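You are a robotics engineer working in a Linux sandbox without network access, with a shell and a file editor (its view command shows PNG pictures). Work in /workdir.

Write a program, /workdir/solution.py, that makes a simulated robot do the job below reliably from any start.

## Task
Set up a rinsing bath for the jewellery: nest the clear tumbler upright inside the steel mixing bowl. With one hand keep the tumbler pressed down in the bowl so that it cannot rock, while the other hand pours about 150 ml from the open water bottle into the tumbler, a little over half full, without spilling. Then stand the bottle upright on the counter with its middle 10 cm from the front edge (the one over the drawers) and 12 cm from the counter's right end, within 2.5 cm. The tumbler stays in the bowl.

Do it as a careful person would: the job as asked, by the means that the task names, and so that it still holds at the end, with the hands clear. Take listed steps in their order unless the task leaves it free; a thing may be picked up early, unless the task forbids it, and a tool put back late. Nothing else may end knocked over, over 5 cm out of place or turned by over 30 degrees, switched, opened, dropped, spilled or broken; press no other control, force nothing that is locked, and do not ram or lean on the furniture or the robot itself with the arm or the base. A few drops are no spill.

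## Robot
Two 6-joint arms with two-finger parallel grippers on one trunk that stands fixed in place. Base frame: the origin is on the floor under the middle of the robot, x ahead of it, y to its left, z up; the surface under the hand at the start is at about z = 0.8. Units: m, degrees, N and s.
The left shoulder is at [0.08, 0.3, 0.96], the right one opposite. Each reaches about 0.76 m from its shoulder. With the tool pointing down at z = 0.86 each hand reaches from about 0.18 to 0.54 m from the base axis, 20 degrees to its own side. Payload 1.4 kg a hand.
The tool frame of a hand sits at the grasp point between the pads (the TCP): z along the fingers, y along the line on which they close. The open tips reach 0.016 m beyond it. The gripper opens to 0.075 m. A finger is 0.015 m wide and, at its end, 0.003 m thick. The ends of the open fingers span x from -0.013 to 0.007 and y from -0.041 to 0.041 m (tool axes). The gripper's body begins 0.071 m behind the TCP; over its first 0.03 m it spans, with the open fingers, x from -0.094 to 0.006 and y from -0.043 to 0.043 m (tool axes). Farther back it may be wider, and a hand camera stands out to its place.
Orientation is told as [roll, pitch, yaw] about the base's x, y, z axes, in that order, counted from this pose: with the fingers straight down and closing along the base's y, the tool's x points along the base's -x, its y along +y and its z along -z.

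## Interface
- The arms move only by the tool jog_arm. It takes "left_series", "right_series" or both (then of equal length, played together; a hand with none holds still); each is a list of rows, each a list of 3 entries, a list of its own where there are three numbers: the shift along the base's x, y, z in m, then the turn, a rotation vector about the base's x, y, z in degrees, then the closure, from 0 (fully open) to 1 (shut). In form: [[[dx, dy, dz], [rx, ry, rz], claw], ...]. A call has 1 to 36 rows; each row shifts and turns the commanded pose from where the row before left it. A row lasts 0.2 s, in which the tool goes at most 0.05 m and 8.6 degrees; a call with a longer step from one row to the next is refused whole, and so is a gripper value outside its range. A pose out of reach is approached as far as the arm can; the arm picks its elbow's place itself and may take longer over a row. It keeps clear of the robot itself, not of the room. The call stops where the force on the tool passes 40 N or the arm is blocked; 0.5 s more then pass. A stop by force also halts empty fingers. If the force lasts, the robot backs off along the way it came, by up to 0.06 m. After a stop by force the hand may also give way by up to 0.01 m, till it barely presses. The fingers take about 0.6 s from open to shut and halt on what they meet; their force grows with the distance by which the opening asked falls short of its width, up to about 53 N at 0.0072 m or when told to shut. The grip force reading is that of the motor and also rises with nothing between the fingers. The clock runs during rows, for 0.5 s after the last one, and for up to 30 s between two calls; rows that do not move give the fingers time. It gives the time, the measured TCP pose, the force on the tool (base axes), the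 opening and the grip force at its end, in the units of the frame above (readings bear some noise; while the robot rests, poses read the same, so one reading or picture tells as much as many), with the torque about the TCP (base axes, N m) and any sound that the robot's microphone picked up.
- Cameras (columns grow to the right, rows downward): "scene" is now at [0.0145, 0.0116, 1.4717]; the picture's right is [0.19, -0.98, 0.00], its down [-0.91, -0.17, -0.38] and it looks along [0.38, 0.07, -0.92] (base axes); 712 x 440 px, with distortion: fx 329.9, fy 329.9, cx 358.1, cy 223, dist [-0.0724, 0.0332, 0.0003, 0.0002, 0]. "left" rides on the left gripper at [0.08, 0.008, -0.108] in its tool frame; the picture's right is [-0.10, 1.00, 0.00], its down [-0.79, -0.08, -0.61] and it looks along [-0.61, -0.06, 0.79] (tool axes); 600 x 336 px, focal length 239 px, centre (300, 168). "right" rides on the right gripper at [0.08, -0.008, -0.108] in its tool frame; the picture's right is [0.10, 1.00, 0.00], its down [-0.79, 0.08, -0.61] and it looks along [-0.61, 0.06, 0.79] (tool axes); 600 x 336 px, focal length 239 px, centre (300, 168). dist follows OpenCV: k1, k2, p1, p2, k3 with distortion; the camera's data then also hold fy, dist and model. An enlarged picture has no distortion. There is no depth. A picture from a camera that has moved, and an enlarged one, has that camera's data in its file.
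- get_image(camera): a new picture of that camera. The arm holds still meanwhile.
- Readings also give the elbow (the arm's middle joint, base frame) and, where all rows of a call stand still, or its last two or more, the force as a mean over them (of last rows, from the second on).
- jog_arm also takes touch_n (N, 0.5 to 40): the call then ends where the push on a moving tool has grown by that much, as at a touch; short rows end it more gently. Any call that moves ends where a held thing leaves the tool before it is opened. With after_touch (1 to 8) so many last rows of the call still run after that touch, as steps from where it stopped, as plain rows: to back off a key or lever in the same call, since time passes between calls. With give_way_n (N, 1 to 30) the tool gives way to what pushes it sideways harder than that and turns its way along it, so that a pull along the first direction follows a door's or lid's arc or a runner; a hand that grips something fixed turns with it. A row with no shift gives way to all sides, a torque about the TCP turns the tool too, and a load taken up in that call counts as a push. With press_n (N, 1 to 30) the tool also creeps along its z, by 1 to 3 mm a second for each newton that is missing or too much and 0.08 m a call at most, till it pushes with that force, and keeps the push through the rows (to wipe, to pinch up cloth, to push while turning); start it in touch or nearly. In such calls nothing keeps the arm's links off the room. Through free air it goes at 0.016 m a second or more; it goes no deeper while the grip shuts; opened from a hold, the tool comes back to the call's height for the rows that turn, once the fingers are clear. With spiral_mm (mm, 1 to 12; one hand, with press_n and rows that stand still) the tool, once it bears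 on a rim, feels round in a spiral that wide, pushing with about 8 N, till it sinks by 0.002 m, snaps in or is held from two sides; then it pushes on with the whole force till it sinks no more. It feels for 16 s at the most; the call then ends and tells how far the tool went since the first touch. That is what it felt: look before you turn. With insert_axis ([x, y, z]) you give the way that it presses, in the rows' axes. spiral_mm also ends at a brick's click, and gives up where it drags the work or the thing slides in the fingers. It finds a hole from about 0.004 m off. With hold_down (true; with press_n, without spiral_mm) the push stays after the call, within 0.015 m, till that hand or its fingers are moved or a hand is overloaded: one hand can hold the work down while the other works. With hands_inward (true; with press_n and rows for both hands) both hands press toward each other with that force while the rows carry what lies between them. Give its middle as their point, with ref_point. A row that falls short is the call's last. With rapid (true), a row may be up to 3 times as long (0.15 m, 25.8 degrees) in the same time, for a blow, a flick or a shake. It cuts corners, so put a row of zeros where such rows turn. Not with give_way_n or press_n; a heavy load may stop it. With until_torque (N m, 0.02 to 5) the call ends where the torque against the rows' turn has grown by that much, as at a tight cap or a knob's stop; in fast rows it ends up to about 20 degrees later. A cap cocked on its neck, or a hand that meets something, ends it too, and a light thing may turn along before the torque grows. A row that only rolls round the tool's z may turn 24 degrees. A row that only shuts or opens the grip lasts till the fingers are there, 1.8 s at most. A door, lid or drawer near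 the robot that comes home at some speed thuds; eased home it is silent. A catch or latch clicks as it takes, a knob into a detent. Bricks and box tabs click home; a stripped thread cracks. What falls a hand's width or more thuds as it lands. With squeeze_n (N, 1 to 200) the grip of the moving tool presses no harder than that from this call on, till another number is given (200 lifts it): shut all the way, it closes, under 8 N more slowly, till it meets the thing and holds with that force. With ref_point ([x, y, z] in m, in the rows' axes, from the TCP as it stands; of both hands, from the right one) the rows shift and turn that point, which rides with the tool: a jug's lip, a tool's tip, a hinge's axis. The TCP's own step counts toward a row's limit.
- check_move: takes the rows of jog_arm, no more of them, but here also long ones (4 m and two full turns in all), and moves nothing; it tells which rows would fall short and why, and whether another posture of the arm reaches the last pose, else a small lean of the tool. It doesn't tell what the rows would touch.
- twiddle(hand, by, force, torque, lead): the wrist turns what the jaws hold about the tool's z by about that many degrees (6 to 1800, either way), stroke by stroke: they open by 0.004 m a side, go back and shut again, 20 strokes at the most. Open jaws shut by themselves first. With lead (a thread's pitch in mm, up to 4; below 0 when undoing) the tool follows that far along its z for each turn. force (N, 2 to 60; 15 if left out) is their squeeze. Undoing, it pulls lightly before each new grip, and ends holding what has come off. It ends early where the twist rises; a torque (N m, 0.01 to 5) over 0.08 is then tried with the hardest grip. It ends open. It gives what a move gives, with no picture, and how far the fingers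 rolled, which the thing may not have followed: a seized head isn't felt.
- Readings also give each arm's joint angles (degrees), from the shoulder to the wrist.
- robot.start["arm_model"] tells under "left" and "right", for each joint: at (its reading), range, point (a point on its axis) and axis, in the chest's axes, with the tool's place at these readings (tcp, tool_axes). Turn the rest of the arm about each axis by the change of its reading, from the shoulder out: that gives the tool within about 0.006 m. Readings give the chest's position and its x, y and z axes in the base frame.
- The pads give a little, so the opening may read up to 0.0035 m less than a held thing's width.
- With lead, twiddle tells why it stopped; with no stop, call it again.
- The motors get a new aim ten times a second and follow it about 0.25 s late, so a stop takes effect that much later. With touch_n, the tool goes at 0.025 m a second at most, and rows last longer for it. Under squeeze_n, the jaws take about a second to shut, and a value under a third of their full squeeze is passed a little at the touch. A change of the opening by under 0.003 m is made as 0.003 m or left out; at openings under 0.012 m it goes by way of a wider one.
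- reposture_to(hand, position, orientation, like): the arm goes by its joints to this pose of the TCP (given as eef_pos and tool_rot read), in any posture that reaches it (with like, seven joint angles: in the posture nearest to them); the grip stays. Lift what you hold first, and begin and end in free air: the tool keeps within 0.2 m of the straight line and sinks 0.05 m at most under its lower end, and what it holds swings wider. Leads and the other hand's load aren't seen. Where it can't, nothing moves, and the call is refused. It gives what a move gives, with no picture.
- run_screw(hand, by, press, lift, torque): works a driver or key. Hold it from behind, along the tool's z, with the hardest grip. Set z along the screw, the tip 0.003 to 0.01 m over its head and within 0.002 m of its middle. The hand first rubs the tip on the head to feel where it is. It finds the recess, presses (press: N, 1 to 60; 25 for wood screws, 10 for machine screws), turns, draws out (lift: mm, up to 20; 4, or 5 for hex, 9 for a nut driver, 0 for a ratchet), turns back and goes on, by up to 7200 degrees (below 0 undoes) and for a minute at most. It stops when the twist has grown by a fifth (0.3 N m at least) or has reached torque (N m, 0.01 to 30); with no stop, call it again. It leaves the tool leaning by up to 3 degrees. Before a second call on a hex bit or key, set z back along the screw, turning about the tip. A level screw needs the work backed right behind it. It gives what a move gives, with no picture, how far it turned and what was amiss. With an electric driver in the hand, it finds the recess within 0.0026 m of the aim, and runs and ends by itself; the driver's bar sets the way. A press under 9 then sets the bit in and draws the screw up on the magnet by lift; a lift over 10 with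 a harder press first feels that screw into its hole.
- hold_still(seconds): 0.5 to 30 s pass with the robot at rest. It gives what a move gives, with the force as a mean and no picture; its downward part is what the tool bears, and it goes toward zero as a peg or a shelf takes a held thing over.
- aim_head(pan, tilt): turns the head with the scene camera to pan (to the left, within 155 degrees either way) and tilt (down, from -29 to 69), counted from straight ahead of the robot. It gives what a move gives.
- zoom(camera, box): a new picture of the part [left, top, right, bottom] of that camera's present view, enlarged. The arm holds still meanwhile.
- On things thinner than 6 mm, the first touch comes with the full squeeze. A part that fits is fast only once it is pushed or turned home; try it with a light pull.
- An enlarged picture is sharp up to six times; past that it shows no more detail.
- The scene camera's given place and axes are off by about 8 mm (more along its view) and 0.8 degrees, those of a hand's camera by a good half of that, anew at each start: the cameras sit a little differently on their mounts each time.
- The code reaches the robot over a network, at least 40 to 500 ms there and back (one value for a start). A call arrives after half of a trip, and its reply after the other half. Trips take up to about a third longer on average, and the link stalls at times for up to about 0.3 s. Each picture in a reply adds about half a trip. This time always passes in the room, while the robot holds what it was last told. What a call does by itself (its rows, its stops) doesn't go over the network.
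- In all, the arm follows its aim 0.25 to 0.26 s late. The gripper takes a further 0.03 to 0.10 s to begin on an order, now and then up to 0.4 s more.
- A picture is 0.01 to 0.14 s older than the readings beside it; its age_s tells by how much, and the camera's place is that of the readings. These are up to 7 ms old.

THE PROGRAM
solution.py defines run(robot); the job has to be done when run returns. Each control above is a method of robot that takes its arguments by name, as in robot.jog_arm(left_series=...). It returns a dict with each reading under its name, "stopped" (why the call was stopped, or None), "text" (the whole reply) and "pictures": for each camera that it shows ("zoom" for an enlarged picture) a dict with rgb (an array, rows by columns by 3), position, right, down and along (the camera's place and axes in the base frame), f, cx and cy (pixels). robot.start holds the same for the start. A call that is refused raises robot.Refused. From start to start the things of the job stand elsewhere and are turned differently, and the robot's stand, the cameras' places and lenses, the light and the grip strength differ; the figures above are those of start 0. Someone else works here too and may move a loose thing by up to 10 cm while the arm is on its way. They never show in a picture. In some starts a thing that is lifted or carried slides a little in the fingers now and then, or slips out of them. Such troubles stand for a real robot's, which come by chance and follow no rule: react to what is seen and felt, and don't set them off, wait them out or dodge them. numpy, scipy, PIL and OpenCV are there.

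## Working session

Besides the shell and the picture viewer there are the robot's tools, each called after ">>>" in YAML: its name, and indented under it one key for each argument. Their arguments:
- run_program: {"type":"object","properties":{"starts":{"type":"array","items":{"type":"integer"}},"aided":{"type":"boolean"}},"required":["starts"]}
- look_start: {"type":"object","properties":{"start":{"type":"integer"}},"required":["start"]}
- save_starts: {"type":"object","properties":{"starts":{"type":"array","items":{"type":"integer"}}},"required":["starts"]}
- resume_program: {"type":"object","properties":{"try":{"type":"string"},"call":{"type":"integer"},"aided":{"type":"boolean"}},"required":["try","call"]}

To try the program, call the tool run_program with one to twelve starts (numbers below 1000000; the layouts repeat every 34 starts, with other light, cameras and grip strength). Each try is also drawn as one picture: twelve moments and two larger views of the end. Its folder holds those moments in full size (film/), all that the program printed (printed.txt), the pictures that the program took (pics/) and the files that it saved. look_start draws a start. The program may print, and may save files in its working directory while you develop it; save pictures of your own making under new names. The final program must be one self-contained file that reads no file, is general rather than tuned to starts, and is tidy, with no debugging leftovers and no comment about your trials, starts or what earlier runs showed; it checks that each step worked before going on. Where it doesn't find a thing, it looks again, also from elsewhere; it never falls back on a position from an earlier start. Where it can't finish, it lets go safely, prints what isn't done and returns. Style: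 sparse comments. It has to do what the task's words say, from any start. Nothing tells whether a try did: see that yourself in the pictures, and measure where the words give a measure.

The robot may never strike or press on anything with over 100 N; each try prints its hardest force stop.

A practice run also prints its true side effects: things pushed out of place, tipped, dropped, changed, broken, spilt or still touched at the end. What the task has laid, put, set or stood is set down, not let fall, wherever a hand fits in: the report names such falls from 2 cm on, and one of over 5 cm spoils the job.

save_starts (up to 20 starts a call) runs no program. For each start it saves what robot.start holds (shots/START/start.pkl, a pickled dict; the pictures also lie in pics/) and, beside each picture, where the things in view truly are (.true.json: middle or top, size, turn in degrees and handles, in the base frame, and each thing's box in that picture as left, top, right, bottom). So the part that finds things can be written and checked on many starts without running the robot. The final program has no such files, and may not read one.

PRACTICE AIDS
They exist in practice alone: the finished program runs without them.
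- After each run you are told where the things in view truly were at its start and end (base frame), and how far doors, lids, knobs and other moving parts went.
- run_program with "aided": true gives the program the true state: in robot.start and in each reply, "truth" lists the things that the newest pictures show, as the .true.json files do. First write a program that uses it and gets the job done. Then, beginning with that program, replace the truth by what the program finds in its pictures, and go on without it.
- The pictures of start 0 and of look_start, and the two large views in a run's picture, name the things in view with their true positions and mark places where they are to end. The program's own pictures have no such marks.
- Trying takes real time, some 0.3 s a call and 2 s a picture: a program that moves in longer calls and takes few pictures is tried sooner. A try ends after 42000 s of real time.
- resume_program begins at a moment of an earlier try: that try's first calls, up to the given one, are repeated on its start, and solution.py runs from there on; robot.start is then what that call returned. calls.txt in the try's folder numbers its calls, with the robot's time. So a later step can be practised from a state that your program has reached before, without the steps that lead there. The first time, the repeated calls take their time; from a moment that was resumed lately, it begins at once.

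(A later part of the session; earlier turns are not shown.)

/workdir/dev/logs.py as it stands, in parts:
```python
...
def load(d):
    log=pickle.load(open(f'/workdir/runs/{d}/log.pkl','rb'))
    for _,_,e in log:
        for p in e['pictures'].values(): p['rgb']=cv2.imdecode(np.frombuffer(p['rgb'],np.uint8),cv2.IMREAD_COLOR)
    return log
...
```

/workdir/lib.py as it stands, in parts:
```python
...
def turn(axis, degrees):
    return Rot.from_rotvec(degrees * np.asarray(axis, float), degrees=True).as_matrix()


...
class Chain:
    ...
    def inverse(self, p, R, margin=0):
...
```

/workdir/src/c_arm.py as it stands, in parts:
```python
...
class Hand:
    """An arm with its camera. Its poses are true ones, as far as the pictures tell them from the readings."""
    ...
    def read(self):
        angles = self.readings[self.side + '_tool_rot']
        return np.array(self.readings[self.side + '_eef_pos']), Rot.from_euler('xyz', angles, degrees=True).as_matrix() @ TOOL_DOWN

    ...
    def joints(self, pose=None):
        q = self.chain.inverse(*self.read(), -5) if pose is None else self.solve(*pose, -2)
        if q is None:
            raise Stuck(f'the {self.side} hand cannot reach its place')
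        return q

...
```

View /workdir/view/a.png

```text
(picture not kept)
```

```bash
cd /workdir && cat > dev/fric.py <<'E'
import sys; sys.path.insert(0,'dev')
from logs import *; from lib import *
np.set_printoptions(precision=2,suppress=True,linewidth=170)
def track(d,side):
    log=load(d)
    class R: start=log[0][2]
    rd=dict(R.start); h=Hand(R,side,rd); aim=h.read(); out=[]; q=h.joints()
    for i,(n,kw,e) in enumerate(log):
        if n=='jog_arm' and side+'_series' in kw:
            if 'press_n' in kw or e['stopped']: break
            A=[h.chain.inverse(*aim,-10)]
            for s,t,c in kw[side+'_series']: aim=aim[0]+s,turn(t,1)@aim[1]; A.append(h.chain.inverse(*aim,-10))
            rd.update(e); q1=h.joints(); out.append((i,np.array(A),q,q1,e[side+'_finger_force']>4 and e[side+'_gripper_width']>.002,h)); q=q1
    return out
if __name__=='__main__':
  for d,side in(('011_start14','left'),('011_start1','left'),('010_start5','right'),('010_start14','right')):
    O=[o for o in track(d,side) if not o[4]]; print(d,side)
    for j in range(6):
        rows=[(np.sign(A[-1,j]-A[max(-5,-len(A)),j]),A[-1,j]-q1[j],abs(q1[j]-q0[j])) for i,A,q0,q1,_,h in O if abs(q1[j]-q0[j])>.25]
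        r=np.array(rows); f=lambda m:f'{r[m,1].mean():+.2f}±{r[m,1].std():.2f}({m.sum()})' if m.any() else '--'
        print('   j',j+1,'up small',f((r[:,0]>0)&(r[:,2]<1.5)),'big',f((r[:,0]>0)&(r[:,2]>=1.5)),' down small',f((r[:,0]<0)&(r[:,2]<1.5)),'big',f((r[:,0]<0)&(r[:,2]>=1.5)))
  for i,A,q0,q1,_,h in track('011_start14','left')[18:36]: print(i,'cmd',A[-1]-A[0],'got',q1-q0,'lag',A[-1]-q1,int(_))
E
python dev/fric.py
```

```text
011_start14 left
   j 1 up small +0.44±0.07(4) big +0.20±0.02(2)  down small +0.01±0.04(5) big -0.48±0.00(1)
   j 2 up small +1.41±0.94(10) big +1.29±0.86(10)  down small -0.93±0.70(9) big -0.50±0.73(5)
   j 3 up small -0.77±2.72(11) big -0.17±2.08(8)  down small -2.77±2.83(5) big -2.15±3.23(12)
   j 4 up small +1.46±2.86(8) big +3.02±4.05(16)  down small +2.85±4.28(8) big +0.73±2.94(14)
   j 5 up small +0.27±0.24(7) big +0.38±0.12(3)  down small +0.07±0.21(12) big -0.37±0.00(1)
   j 6 up small +0.32±0.13(4) big +0.50±0.07(3)  down small -0.01±0.22(7) big -0.08±0.32(2)
011_start1 left
   j 1 up small -0.01±0.16(6) big +0.11±0.04(3)  down small -0.18±0.10(5) big -0.53±0.00(1)
   j 2 up small +0.53±0.08(5) big +0.61±0.19(14)  down small -0.58±0.17(6) big -0.53±0.15(11)
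   j 3 up small +0.29±0.20(10) big +0.45±0.17(9)  down small -0.47±0.25(8) big -0.51±0.29(8)
   j 4 up small +0.11±0.20(4) big +0.26±0.36(10)  down small -0.34±0.41(7) big -0.57±0.31(15)
   j 5 up small -0.04±0.13(9) big +0.19±0.05(3)  down small -0.11±0.27(5) big -0.40±0.00(1)
   j 6 up small +0.04±0.15(4) big +0.13±0.13(3)  down small -0.17±0.06(5) big -0.26±0.14(3)
010_start5 right
   j 1 up small +0.21±0.00(1) big +0.26±0.29(3)  down small -0.19±0.07(2) big --
   j 2 up small +0.47±0.07(2) big +0.62±0.15(3)  down small -0.35±0.13(2) big -0.41±0.20(4)
   j 3 up small +0.32±0.31(3) big +0.31±0.06(4)  down small -0.57±0.06(3) big -0.64±0.09(3)
   j 4 up small +0.37±0.23(4) big +0.52±0.36(3)  down small -- big -0.79±0.28(6)
   j 5 up small +0.33±0.12(4) big +0.24±0.00(1)  down small -0.28±0.07(2) big -0.46±0.00(1)
   j 6 up small -- big +0.58±0.14(2)  down small -0.20±0.06(2) big -0.28±0.00(1)
010_start14 right
   j 1 up small -- big +0.13±0.04(2)  down small -0.39±0.00(1) big -0.15±0.00(1)
   j 2 up small +0.58±0.06(4) big +0.57±0.15(4)  down small -- big -0.48±0.29(3)
   j 3 up small +0.43±0.12(3) big +0.23±0.22(3)  down small -0.40±0.00(1) big -0.05±0.31(5)
   j 4 up small -0.03±0.00(1) big +0.16±0.45(4)  down small -0.69±0.25(2) big -0.74±0.14(5)
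   j 5 up small +0.12±0.00(1) big +0.33±0.00(1)  down small -0.24±0.05(2) big +0.24±0.00(1)
   j 6 up small -- big +0.25±0.05(2)  down small -0.42±0.09(2) big -0.27±0.00(1)
32 cmd [ 0.09  1.72  0.86 -1.11  0.33 -0.27] got [-0.02  0.09  0.55 -0.42  0.06  0.01] lag [-0.04 -0.66 -0.24 -3.23  0.91 -0.94] 1
33 cmd [ 0.11  3.13  1.04  1.04 -0.12  0.11] got [ 0.05  1.46  0.91 -1.3   0.54 -0.67] lag [ 0.02  1.01 -0.11 -0.89  0.25 -0.16] 1
34 cmd [0. 0. 0. 0. 0. 0.] got [-0.06  0.01 -0.05 -0.39 -0.09 -0.19] lag [ 0.08  1.   -0.06 -0.51  0.34  0.03] 0
35 cmd [ 1.15 -2.37 -5.37  9.    2.55 -1.88] got [ 0.76 -0.31 -4.59  7.84  2.34 -1.4 ] lag [ 0.47 -1.06 -0.84  0.65  0.54 -0.45] 0
37 cmd [ 0.07  3.51 -1.51 -3.44 -0.16 -0.6 ] got [ 0.16  1.54 -1.91 -2.6  -0.04 -0.97] lag [ 0.38  0.9  -0.44 -0.19  0.43 -0.09] 0
38 cmd [0. 0. 0. 0. 0. 0.] got [ 0.1   0.32 -0.3  -0.12  0.14 -0.15] lag [ 0.28  0.58 -0.15 -0.06  0.29  0.06] 0
40 cmd [ 0.02 -2.35 -3.18  1.94  0.7  -0.44] got [ 0.05 -0.61 -3.26  2.15  0.6  -0.29] lag [ 0.25 -1.16 -0.07 -0.28  0.39 -0.08] 0
41 cmd [-0.03 -0.58  0.54  2.23 -0.38  0.31] got [ 0.04 -0.5   0.22  1.52  0.08  0.03] lag [ 0.19 -1.24  0.24  0.43 -0.06  0.2 ] 0
42 cmd [-0.07 -0.13  0.36  0.63 -0.48  0.26] got [-0.07 -0.31  0.37  0.62 -0.54  0.13] lag [ 0.19 -1.06  0.24  0.45 -0.    0.33] 0
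44 cmd [-0.03  0.9   2.78 -4.39 -0.12  0.26] got [ 0.02  0.18  2.48 -3.42  0.06  0.4 ] lag [ 0.14 -0.34  0.54 -0.52 -0.18  0.19] 0
45 cmd [-0.05  2.39  0.92  0.77 -0.63  0.26] got [-0.02  0.76  1.16 -1.03 -0.53  0.25] lag [ 0.1   1.29  0.31  1.28 -0.28  0.2 ] 0
46 cmd [0. 0. 0. 0. 0. 0.] got [-0.03 -0.08 -0.13 -0.1  -0.02  0.01] lag [ 0.14  1.36  0.44  1.38 -0.26  0.19] 0
47 cmd [ 0.03 -2.43 -1.46  5.08  0.33  0.25] got [-0.04 -0.1  -0.76  6.27 -0.17  0.15] lag [ 0.2  -0.97 -0.26  0.19  0.24  0.29] 0
49 cmd [-0.47  2.75  0.04 -7.25  0.23  0.17] got [-0.2   1.16  0.01 -6.87  0.2   0.05] lag [-0.06  0.62 -0.23 -0.19  0.27  0.42] 0
50 cmd [-0.26  1.63 -0.1  -0.27  0.02  0.14] got [-0.32  1.65  0.02 -0.33 -0.03  0.13] lag [-0.    0.6  -0.36 -0.12  0.31  0.42] 0
51 cmd [0. 0. 0. 0. 0. 0.] got [-0.14 -0.    0.03 -0.16  0.53  0.19] lag [ 0.13  0.6  -0.39  0.04 -0.22  0.23] 1
53 cmd [ 0.01 -2.87 -2.05  0.47  0.69 -0.3 ] got [ 0.04 -0.26 -1.79  2.74 -0.18 -0.07] lag [ 0.11 -2.   -0.65 -2.23  0.65  0.01] 1
54 cmd [-0.02 -1.5   0.22  0.17  0.4   0.15] got [ 0.02 -0.89 -0.15  0.56  0.2   0.19] lag [ 0.07 -2.61 -0.28 -2.62  0.85 -0.03] 1
```

```bash
cd /workdir && ls && cat build.sh && cat src/a_kin.py && cat src/c_arm.py
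```

```text
build.sh
dev
lib.py
pics
runs
shots
solution.py
src
start0
view
#!/bin/bash
cd /workdir; cat src/*.py > lib.py; cat lib.py dev/tail.py > solution.py; python -c "import solution"
"""Nest the tumbler in the bowl, pour 150 ml into it while it is held down, and stand the bottle at its place."""
import copy

import cv2
import numpy as np
from scipy.ndimage import maximum_filter
from scipy.spatial.transform import Rotation as Rot

UP = np.array([0.0, 0.0, 1.0])
TOOL_DOWN = np.diag([-1.0, 1.0, -1.0])
COUNTER = 0.8


class Stuck(Exception):
    pass


def turn(axis, degrees):
    return Rot.from_rotvec(degrees * np.asarray(axis, float), degrees=True).as_matrix()


def rotvec(R):
    return Rot.from_matrix(R).as_rotvec(degrees=True)


def unit(v):
    return v / np.linalg.norm(v)


def heading(degrees):
    return np.array([np.cos(np.radians(degrees)), np.sin(np.radians(degrees)), 0.0])


def bearing(v):
    return np.degrees(np.arctan2(v[1], v[0]))


def apart(a, b):
    return np.hypot(a[0] - b[0], a[1] - b[1])


def attitude(azimuth, lean):
    """Tool axes with the fingers leaning out from straight down (0) toward level (90)."""
    return turn(UP, azimuth) @ turn([0, 1, 0], -lean) @ TOOL_DOWN


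class Chain:
    """An arm's kinematics. Its joints are azimuth, shoulder, elbow, wrist pitch, swing and roll, in degrees."""
    SHOULDER, UPPER, FORE, BEND, WRIST = 0.02, 0.264, 0.2522, 13.76, 0.074
    HAND = np.array([0.044, 0, 0.1663])
    LOW, HIGH = np.array([-140, -85, 20, -85, -85, -112]), np.array([140, 115, 170, 85, 85, 112])
    STIFFNESS = np.radians([80, 80, 80, 10, 10, 10])

    def __init__(self, base):
        self.base = np.array(base, float)

    def forward(self, q):
        pitch = q[1] + q[2] + q[3]
        slant = np.radians([q[1], q[1] + q[2] - self.BEND, pitch])
        links = np.array([self.UPPER, self.FORE, self.WRIST])
        knuckle = self.base + (self.SHOULDER + links @ np.sin(slant)) * heading(q[0]) + links @ np.cos(slant) * UP
        R = attitude(q[0], 180 - pitch) @ turn([1, 0, 0], q[4]) @ turn(UP, q[5])
        return knuckle + R @ self.HAND, R

    def inverse(self, p, R, margin=0):
        knuckle = p - R @ self.HAND - self.base
        azimuth = bearing(knuckle)
        out = heading(azimuth)
        pitch = np.degrees(np.arctan2(R[:, 2] @ out, R[2, 2])) % 360
        local = attitude(azimuth, 180 - pitch).T @ R
        swing, roll = np.degrees([np.arctan2(-local[1, 2], local[2, 2]), np.arctan2(-local[0, 1], local[0, 0])])
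        r = knuckle @ out - self.SHOULDER - self.WRIST * np.sin(np.radians(pitch))
        h = knuckle[2] - self.WRIST * np.cos(np.radians(pitch))
        c = (r * r + h * h - self.UPPER ** 2 - self.FORE ** 2) / (2 * self.UPPER * self.FORE)
        if abs(c) > 1:
            return None
        fold = np.arccos(c)
        upper = np.degrees(np.arctan2(r, h) - np.arctan2(self.FORE * np.sin(fold), self.UPPER + self.FORE * c))
        elbow = np.degrees(fold) + self.BEND
        q = np.array([azimuth, upper, elbow, pitch - upper - elbow, swing, roll])
        return q if np.all((q >= self.LOW + margin) & (q <= self.HIGH - margin)) else None

    def give(self, q, place):
        """How far the soft joints yield to one newton of weight at this place in the tool frame."""
        def height(angles):
            p, R = self.forward(angles)
            return (p + R @ place)[2]
        level = height(q)
        return np.array([level - height(q + 0.01 * e) for e in np.eye(6)]) / np.radians(0.01) / self.STIFFNESS


def eased(n):
    u = np.linspace(0, 1, n + 1)[1:]
    return u - np.sin(2 * np.pi * u) / (2 * np.pi) * min(1, 8 / n)


def between(a, b, u):
    return a[0] + u * (b[0] - a[0]), turn(rotvec(b[1] @ a[1].T), u) @ a[1]


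class Hand:
    """An arm with its camera. Its poses are true ones, as far as the pictures tell them from the readings."""
    PIVOT = np.array([0.04, 0.0, -0.1])
    OPEN = 0.075

    def __init__(self, robot, side, readings):
        self.robot, self.side, self.readings = robot, side, readings
        model = robot.start['arm_model'][side]['point']
        self.chain = Chain(np.add(robot.start['chest position'], [model[0][0], model[0][1], model[1][2]]))
        self.aim = p, R = self.read()
        self.listed_mount = R.T @ (np.array(robot.start['pictures'][side]['position']) - p)
        self.mount, self.skew = self.listed_mount, np.eye(3)
        self.claw, self.weight, self.load_at = 0.0, 0.0, np.zeros(3)

    @property
    def width(self):
        return self.readings[self.side + '_gripper_width']

    def read(self):
        angles = self.readings[self.side + '_tool_rot']
        return np.array(self.readings[self.side + '_eef_pos']), Rot.from_euler('xyz', angles, degrees=True).as_matrix() @ TOOL_DOWN

    def true(self, p, R):
        return p + R @ (self.PIVOT - self.skew @ self.PIVOT), R @ self.skew

    def pose(self):
        return self.true(*self.read())

    def solve(self, p, R, margin=0):
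        R = R @ self.skew.T
        return self.chain.inverse(p - R @ (self.PIVOT - self.skew @ self.PIVOT), R, margin)

    def reaches(self, poses, margin=3):
        return all(self.solve(*pose, margin) is not None for pose in poses)

    def joints(self, pose=None):
        q = self.chain.inverse(*self.read(), -5) if pose is None else self.solve(*pose, -2)
        if q is None:
            raise Stuck(f'the {self.side} hand cannot reach its place')
        return q

    def send(self, rows, **options):
        for i in range(0, len(rows), 36):
            part = rows[i:i + 36]
            series = [[shift.tolist(), twist.tolist(), self.claw] for shift, twist in part]
            reply = self.robot.jog_arm(**{self.side + '_series': series}, **options)
            self.readings.update(reply)
            if reply['stopped']:
                raise Stuck(f'the {self.side} hand was stopped: {reply["stopped"]}')
            for shift, twist in part:
                self.aim = self.aim[0] + shift, turn(twist, 1) @ self.aim[1]

    def steps(self, poses, rest=1):
        rows = [(b[0] - a[0], rotvec(b[1] @ a[1].T)) for a, b in zip(poses, poses[1:])]
        return rows + [(np.zeros(3), np.zeros(3))] * rest

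    def follow(self, path, weight=None, rest=1):
        """Run along a path of joint angles, aiming off by what the load bends the joints; the load may change on the way."""
        path = [self.joints()] + list(path)
        weights = np.linspace(self.weight, self.weight if weight is None else weight, len(path))
        aims = [self.chain.forward(q - w * self.chain.give(q, self.load_at) if w else q) for q, w in zip(path, weights)]
        self.weight = weights[-1]
        self.send(self.steps(aims, rest))

    def line(self, pose, speed=0.08, spin=25, **how):
        start = self.pose()
        seconds = max(np.linalg.norm(pose[0] - start[0]) / speed, np.linalg.norm(rotvec(pose[1] @ start[1].T)) / spin)
        self.follow([self.joints(between(start, pose, u)) for u in eased(2 + int(seconds / 0.2))], **how)

    def go(self, pose, within=0.002, **how):
        """A straight move with small corrections. Tells whether the hand got there; it does not push on if it did not."""
        self.line(pose, **how)
        for k in range(4):
            p, R = self.pose()
            short, askew = np.linalg.norm(p - pose[0]), np.linalg.norm(rotvec(R @ pose[1].T))
            if k == 3 or short > max(within, 0.016 - 0.004 * k) or short < within and askew < 400 * within:
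                return short < max(within, 0.008)
            self.line(pose)

    def sweep(self, pose):
        """A move in free air, by the joints."""
        start, end = self.joints(), self.joints(pose)
        self.follow([start + u * (end - start) for u in eased(3 + int(np.abs(end - start).max() / 3))])

    def rise(self, z):
        """Straight up, leaning out only as far as the wrist needs."""
        p, R = self.pose()
        axis, lean, path = heading(bearing(p - self.chain.base) + 90), 0, []
        for u in eased(3 + int(max(z - p[2], 0) / 0.015)):
            place = p + u * max(z - p[2], 0) * UP
            while lean < 60 and not self.reaches([(place, turn(axis, -lean) @ R)], 1):
                lean += 1
            path.append(self.joints((place, turn(axis, -lean) @ R)))
        self.follow(path)

    def bear(self, weight):
        """Take up or put off a load, or press (below zero), without leaving the pose."""
        self.follow([self.joints()] * (3 + int(2 * abs(weight - self.weight))), weight)

    def grip(self, width, **options):
        self.claw = float(np.clip(1 - width / self.OPEN, 0, 1))
        self.send(self.steps([], 3), **options)
        return self.width

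    def picture(self):
        view = View(self.robot.get_image(camera=self.side)['pictures'][self.side])
        view.read, view.width = self.read(), self.width
        view.lens = view.axes @ view.read[1]
        return view

    def place_camera(self, view):
        tcp, tool = self.true(*view.read)
        view.eye, view.axes = tcp + tool @ self.mount, view.lens @ tool.T
        hide_gripper(view, tcp, tool, view.width)

    def level(self, views, reach, firmness):
        """Correct the tool's axes by the straight edges of the room."""
        for view in views:
            self.place_camera(view)
        scores = [squareness(view) for view in views]

        def score(turns, blur=0.0):
            return sum(s(turns, blur) for s in scores) - firmness * (turns ** 2).sum(-1)
        grid = lattice(*[around(reach, 1.25)] * 3)
        twist, _ = climb(score, grid[np.argmax(score(grid, 0.01))], 0.6)
        self.skew = self.skew @ turn(twist @ views[0].lens, 1)
        for view in views:
            self.place_camera(view)

    def calibrate(self, views):
        """Find from pictures of the open fingers and the room where the camera sits and how the tool truly points."""
        scores = [finger_fit(view, self.listed_mount) for view in views]

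        def score(shifts):
            return sum(s(shifts) for s in scores)
        grid = lattice(*[around(0.014, 0.002)] * 3)
        self.mount = self.listed_mount + climb(score, grid[np.argmax(score(grid))], 0.001)[0]
        self.level(views, 8.75, 0.2)

    def look(self):
        view = self.picture()
        self.level([view], 2.5, 8)
        return view

    def face(self, target, distance, lean):
        """Put the camera where the target shows below the fingers, about this far away."""
        azimuth = bearing(target - self.chain.base)
        for lean in range(lean, 70, 2):
            R = attitude(azimuth, lean)
            pose = target - distance * attitude(azimuth, lean + 19)[:, 2] - R @ self.mount, R
            if self.reaches([pose]):
                return self.sweep(pose)
        raise Stuck(f'the {self.side} hand cannot get a view')
```

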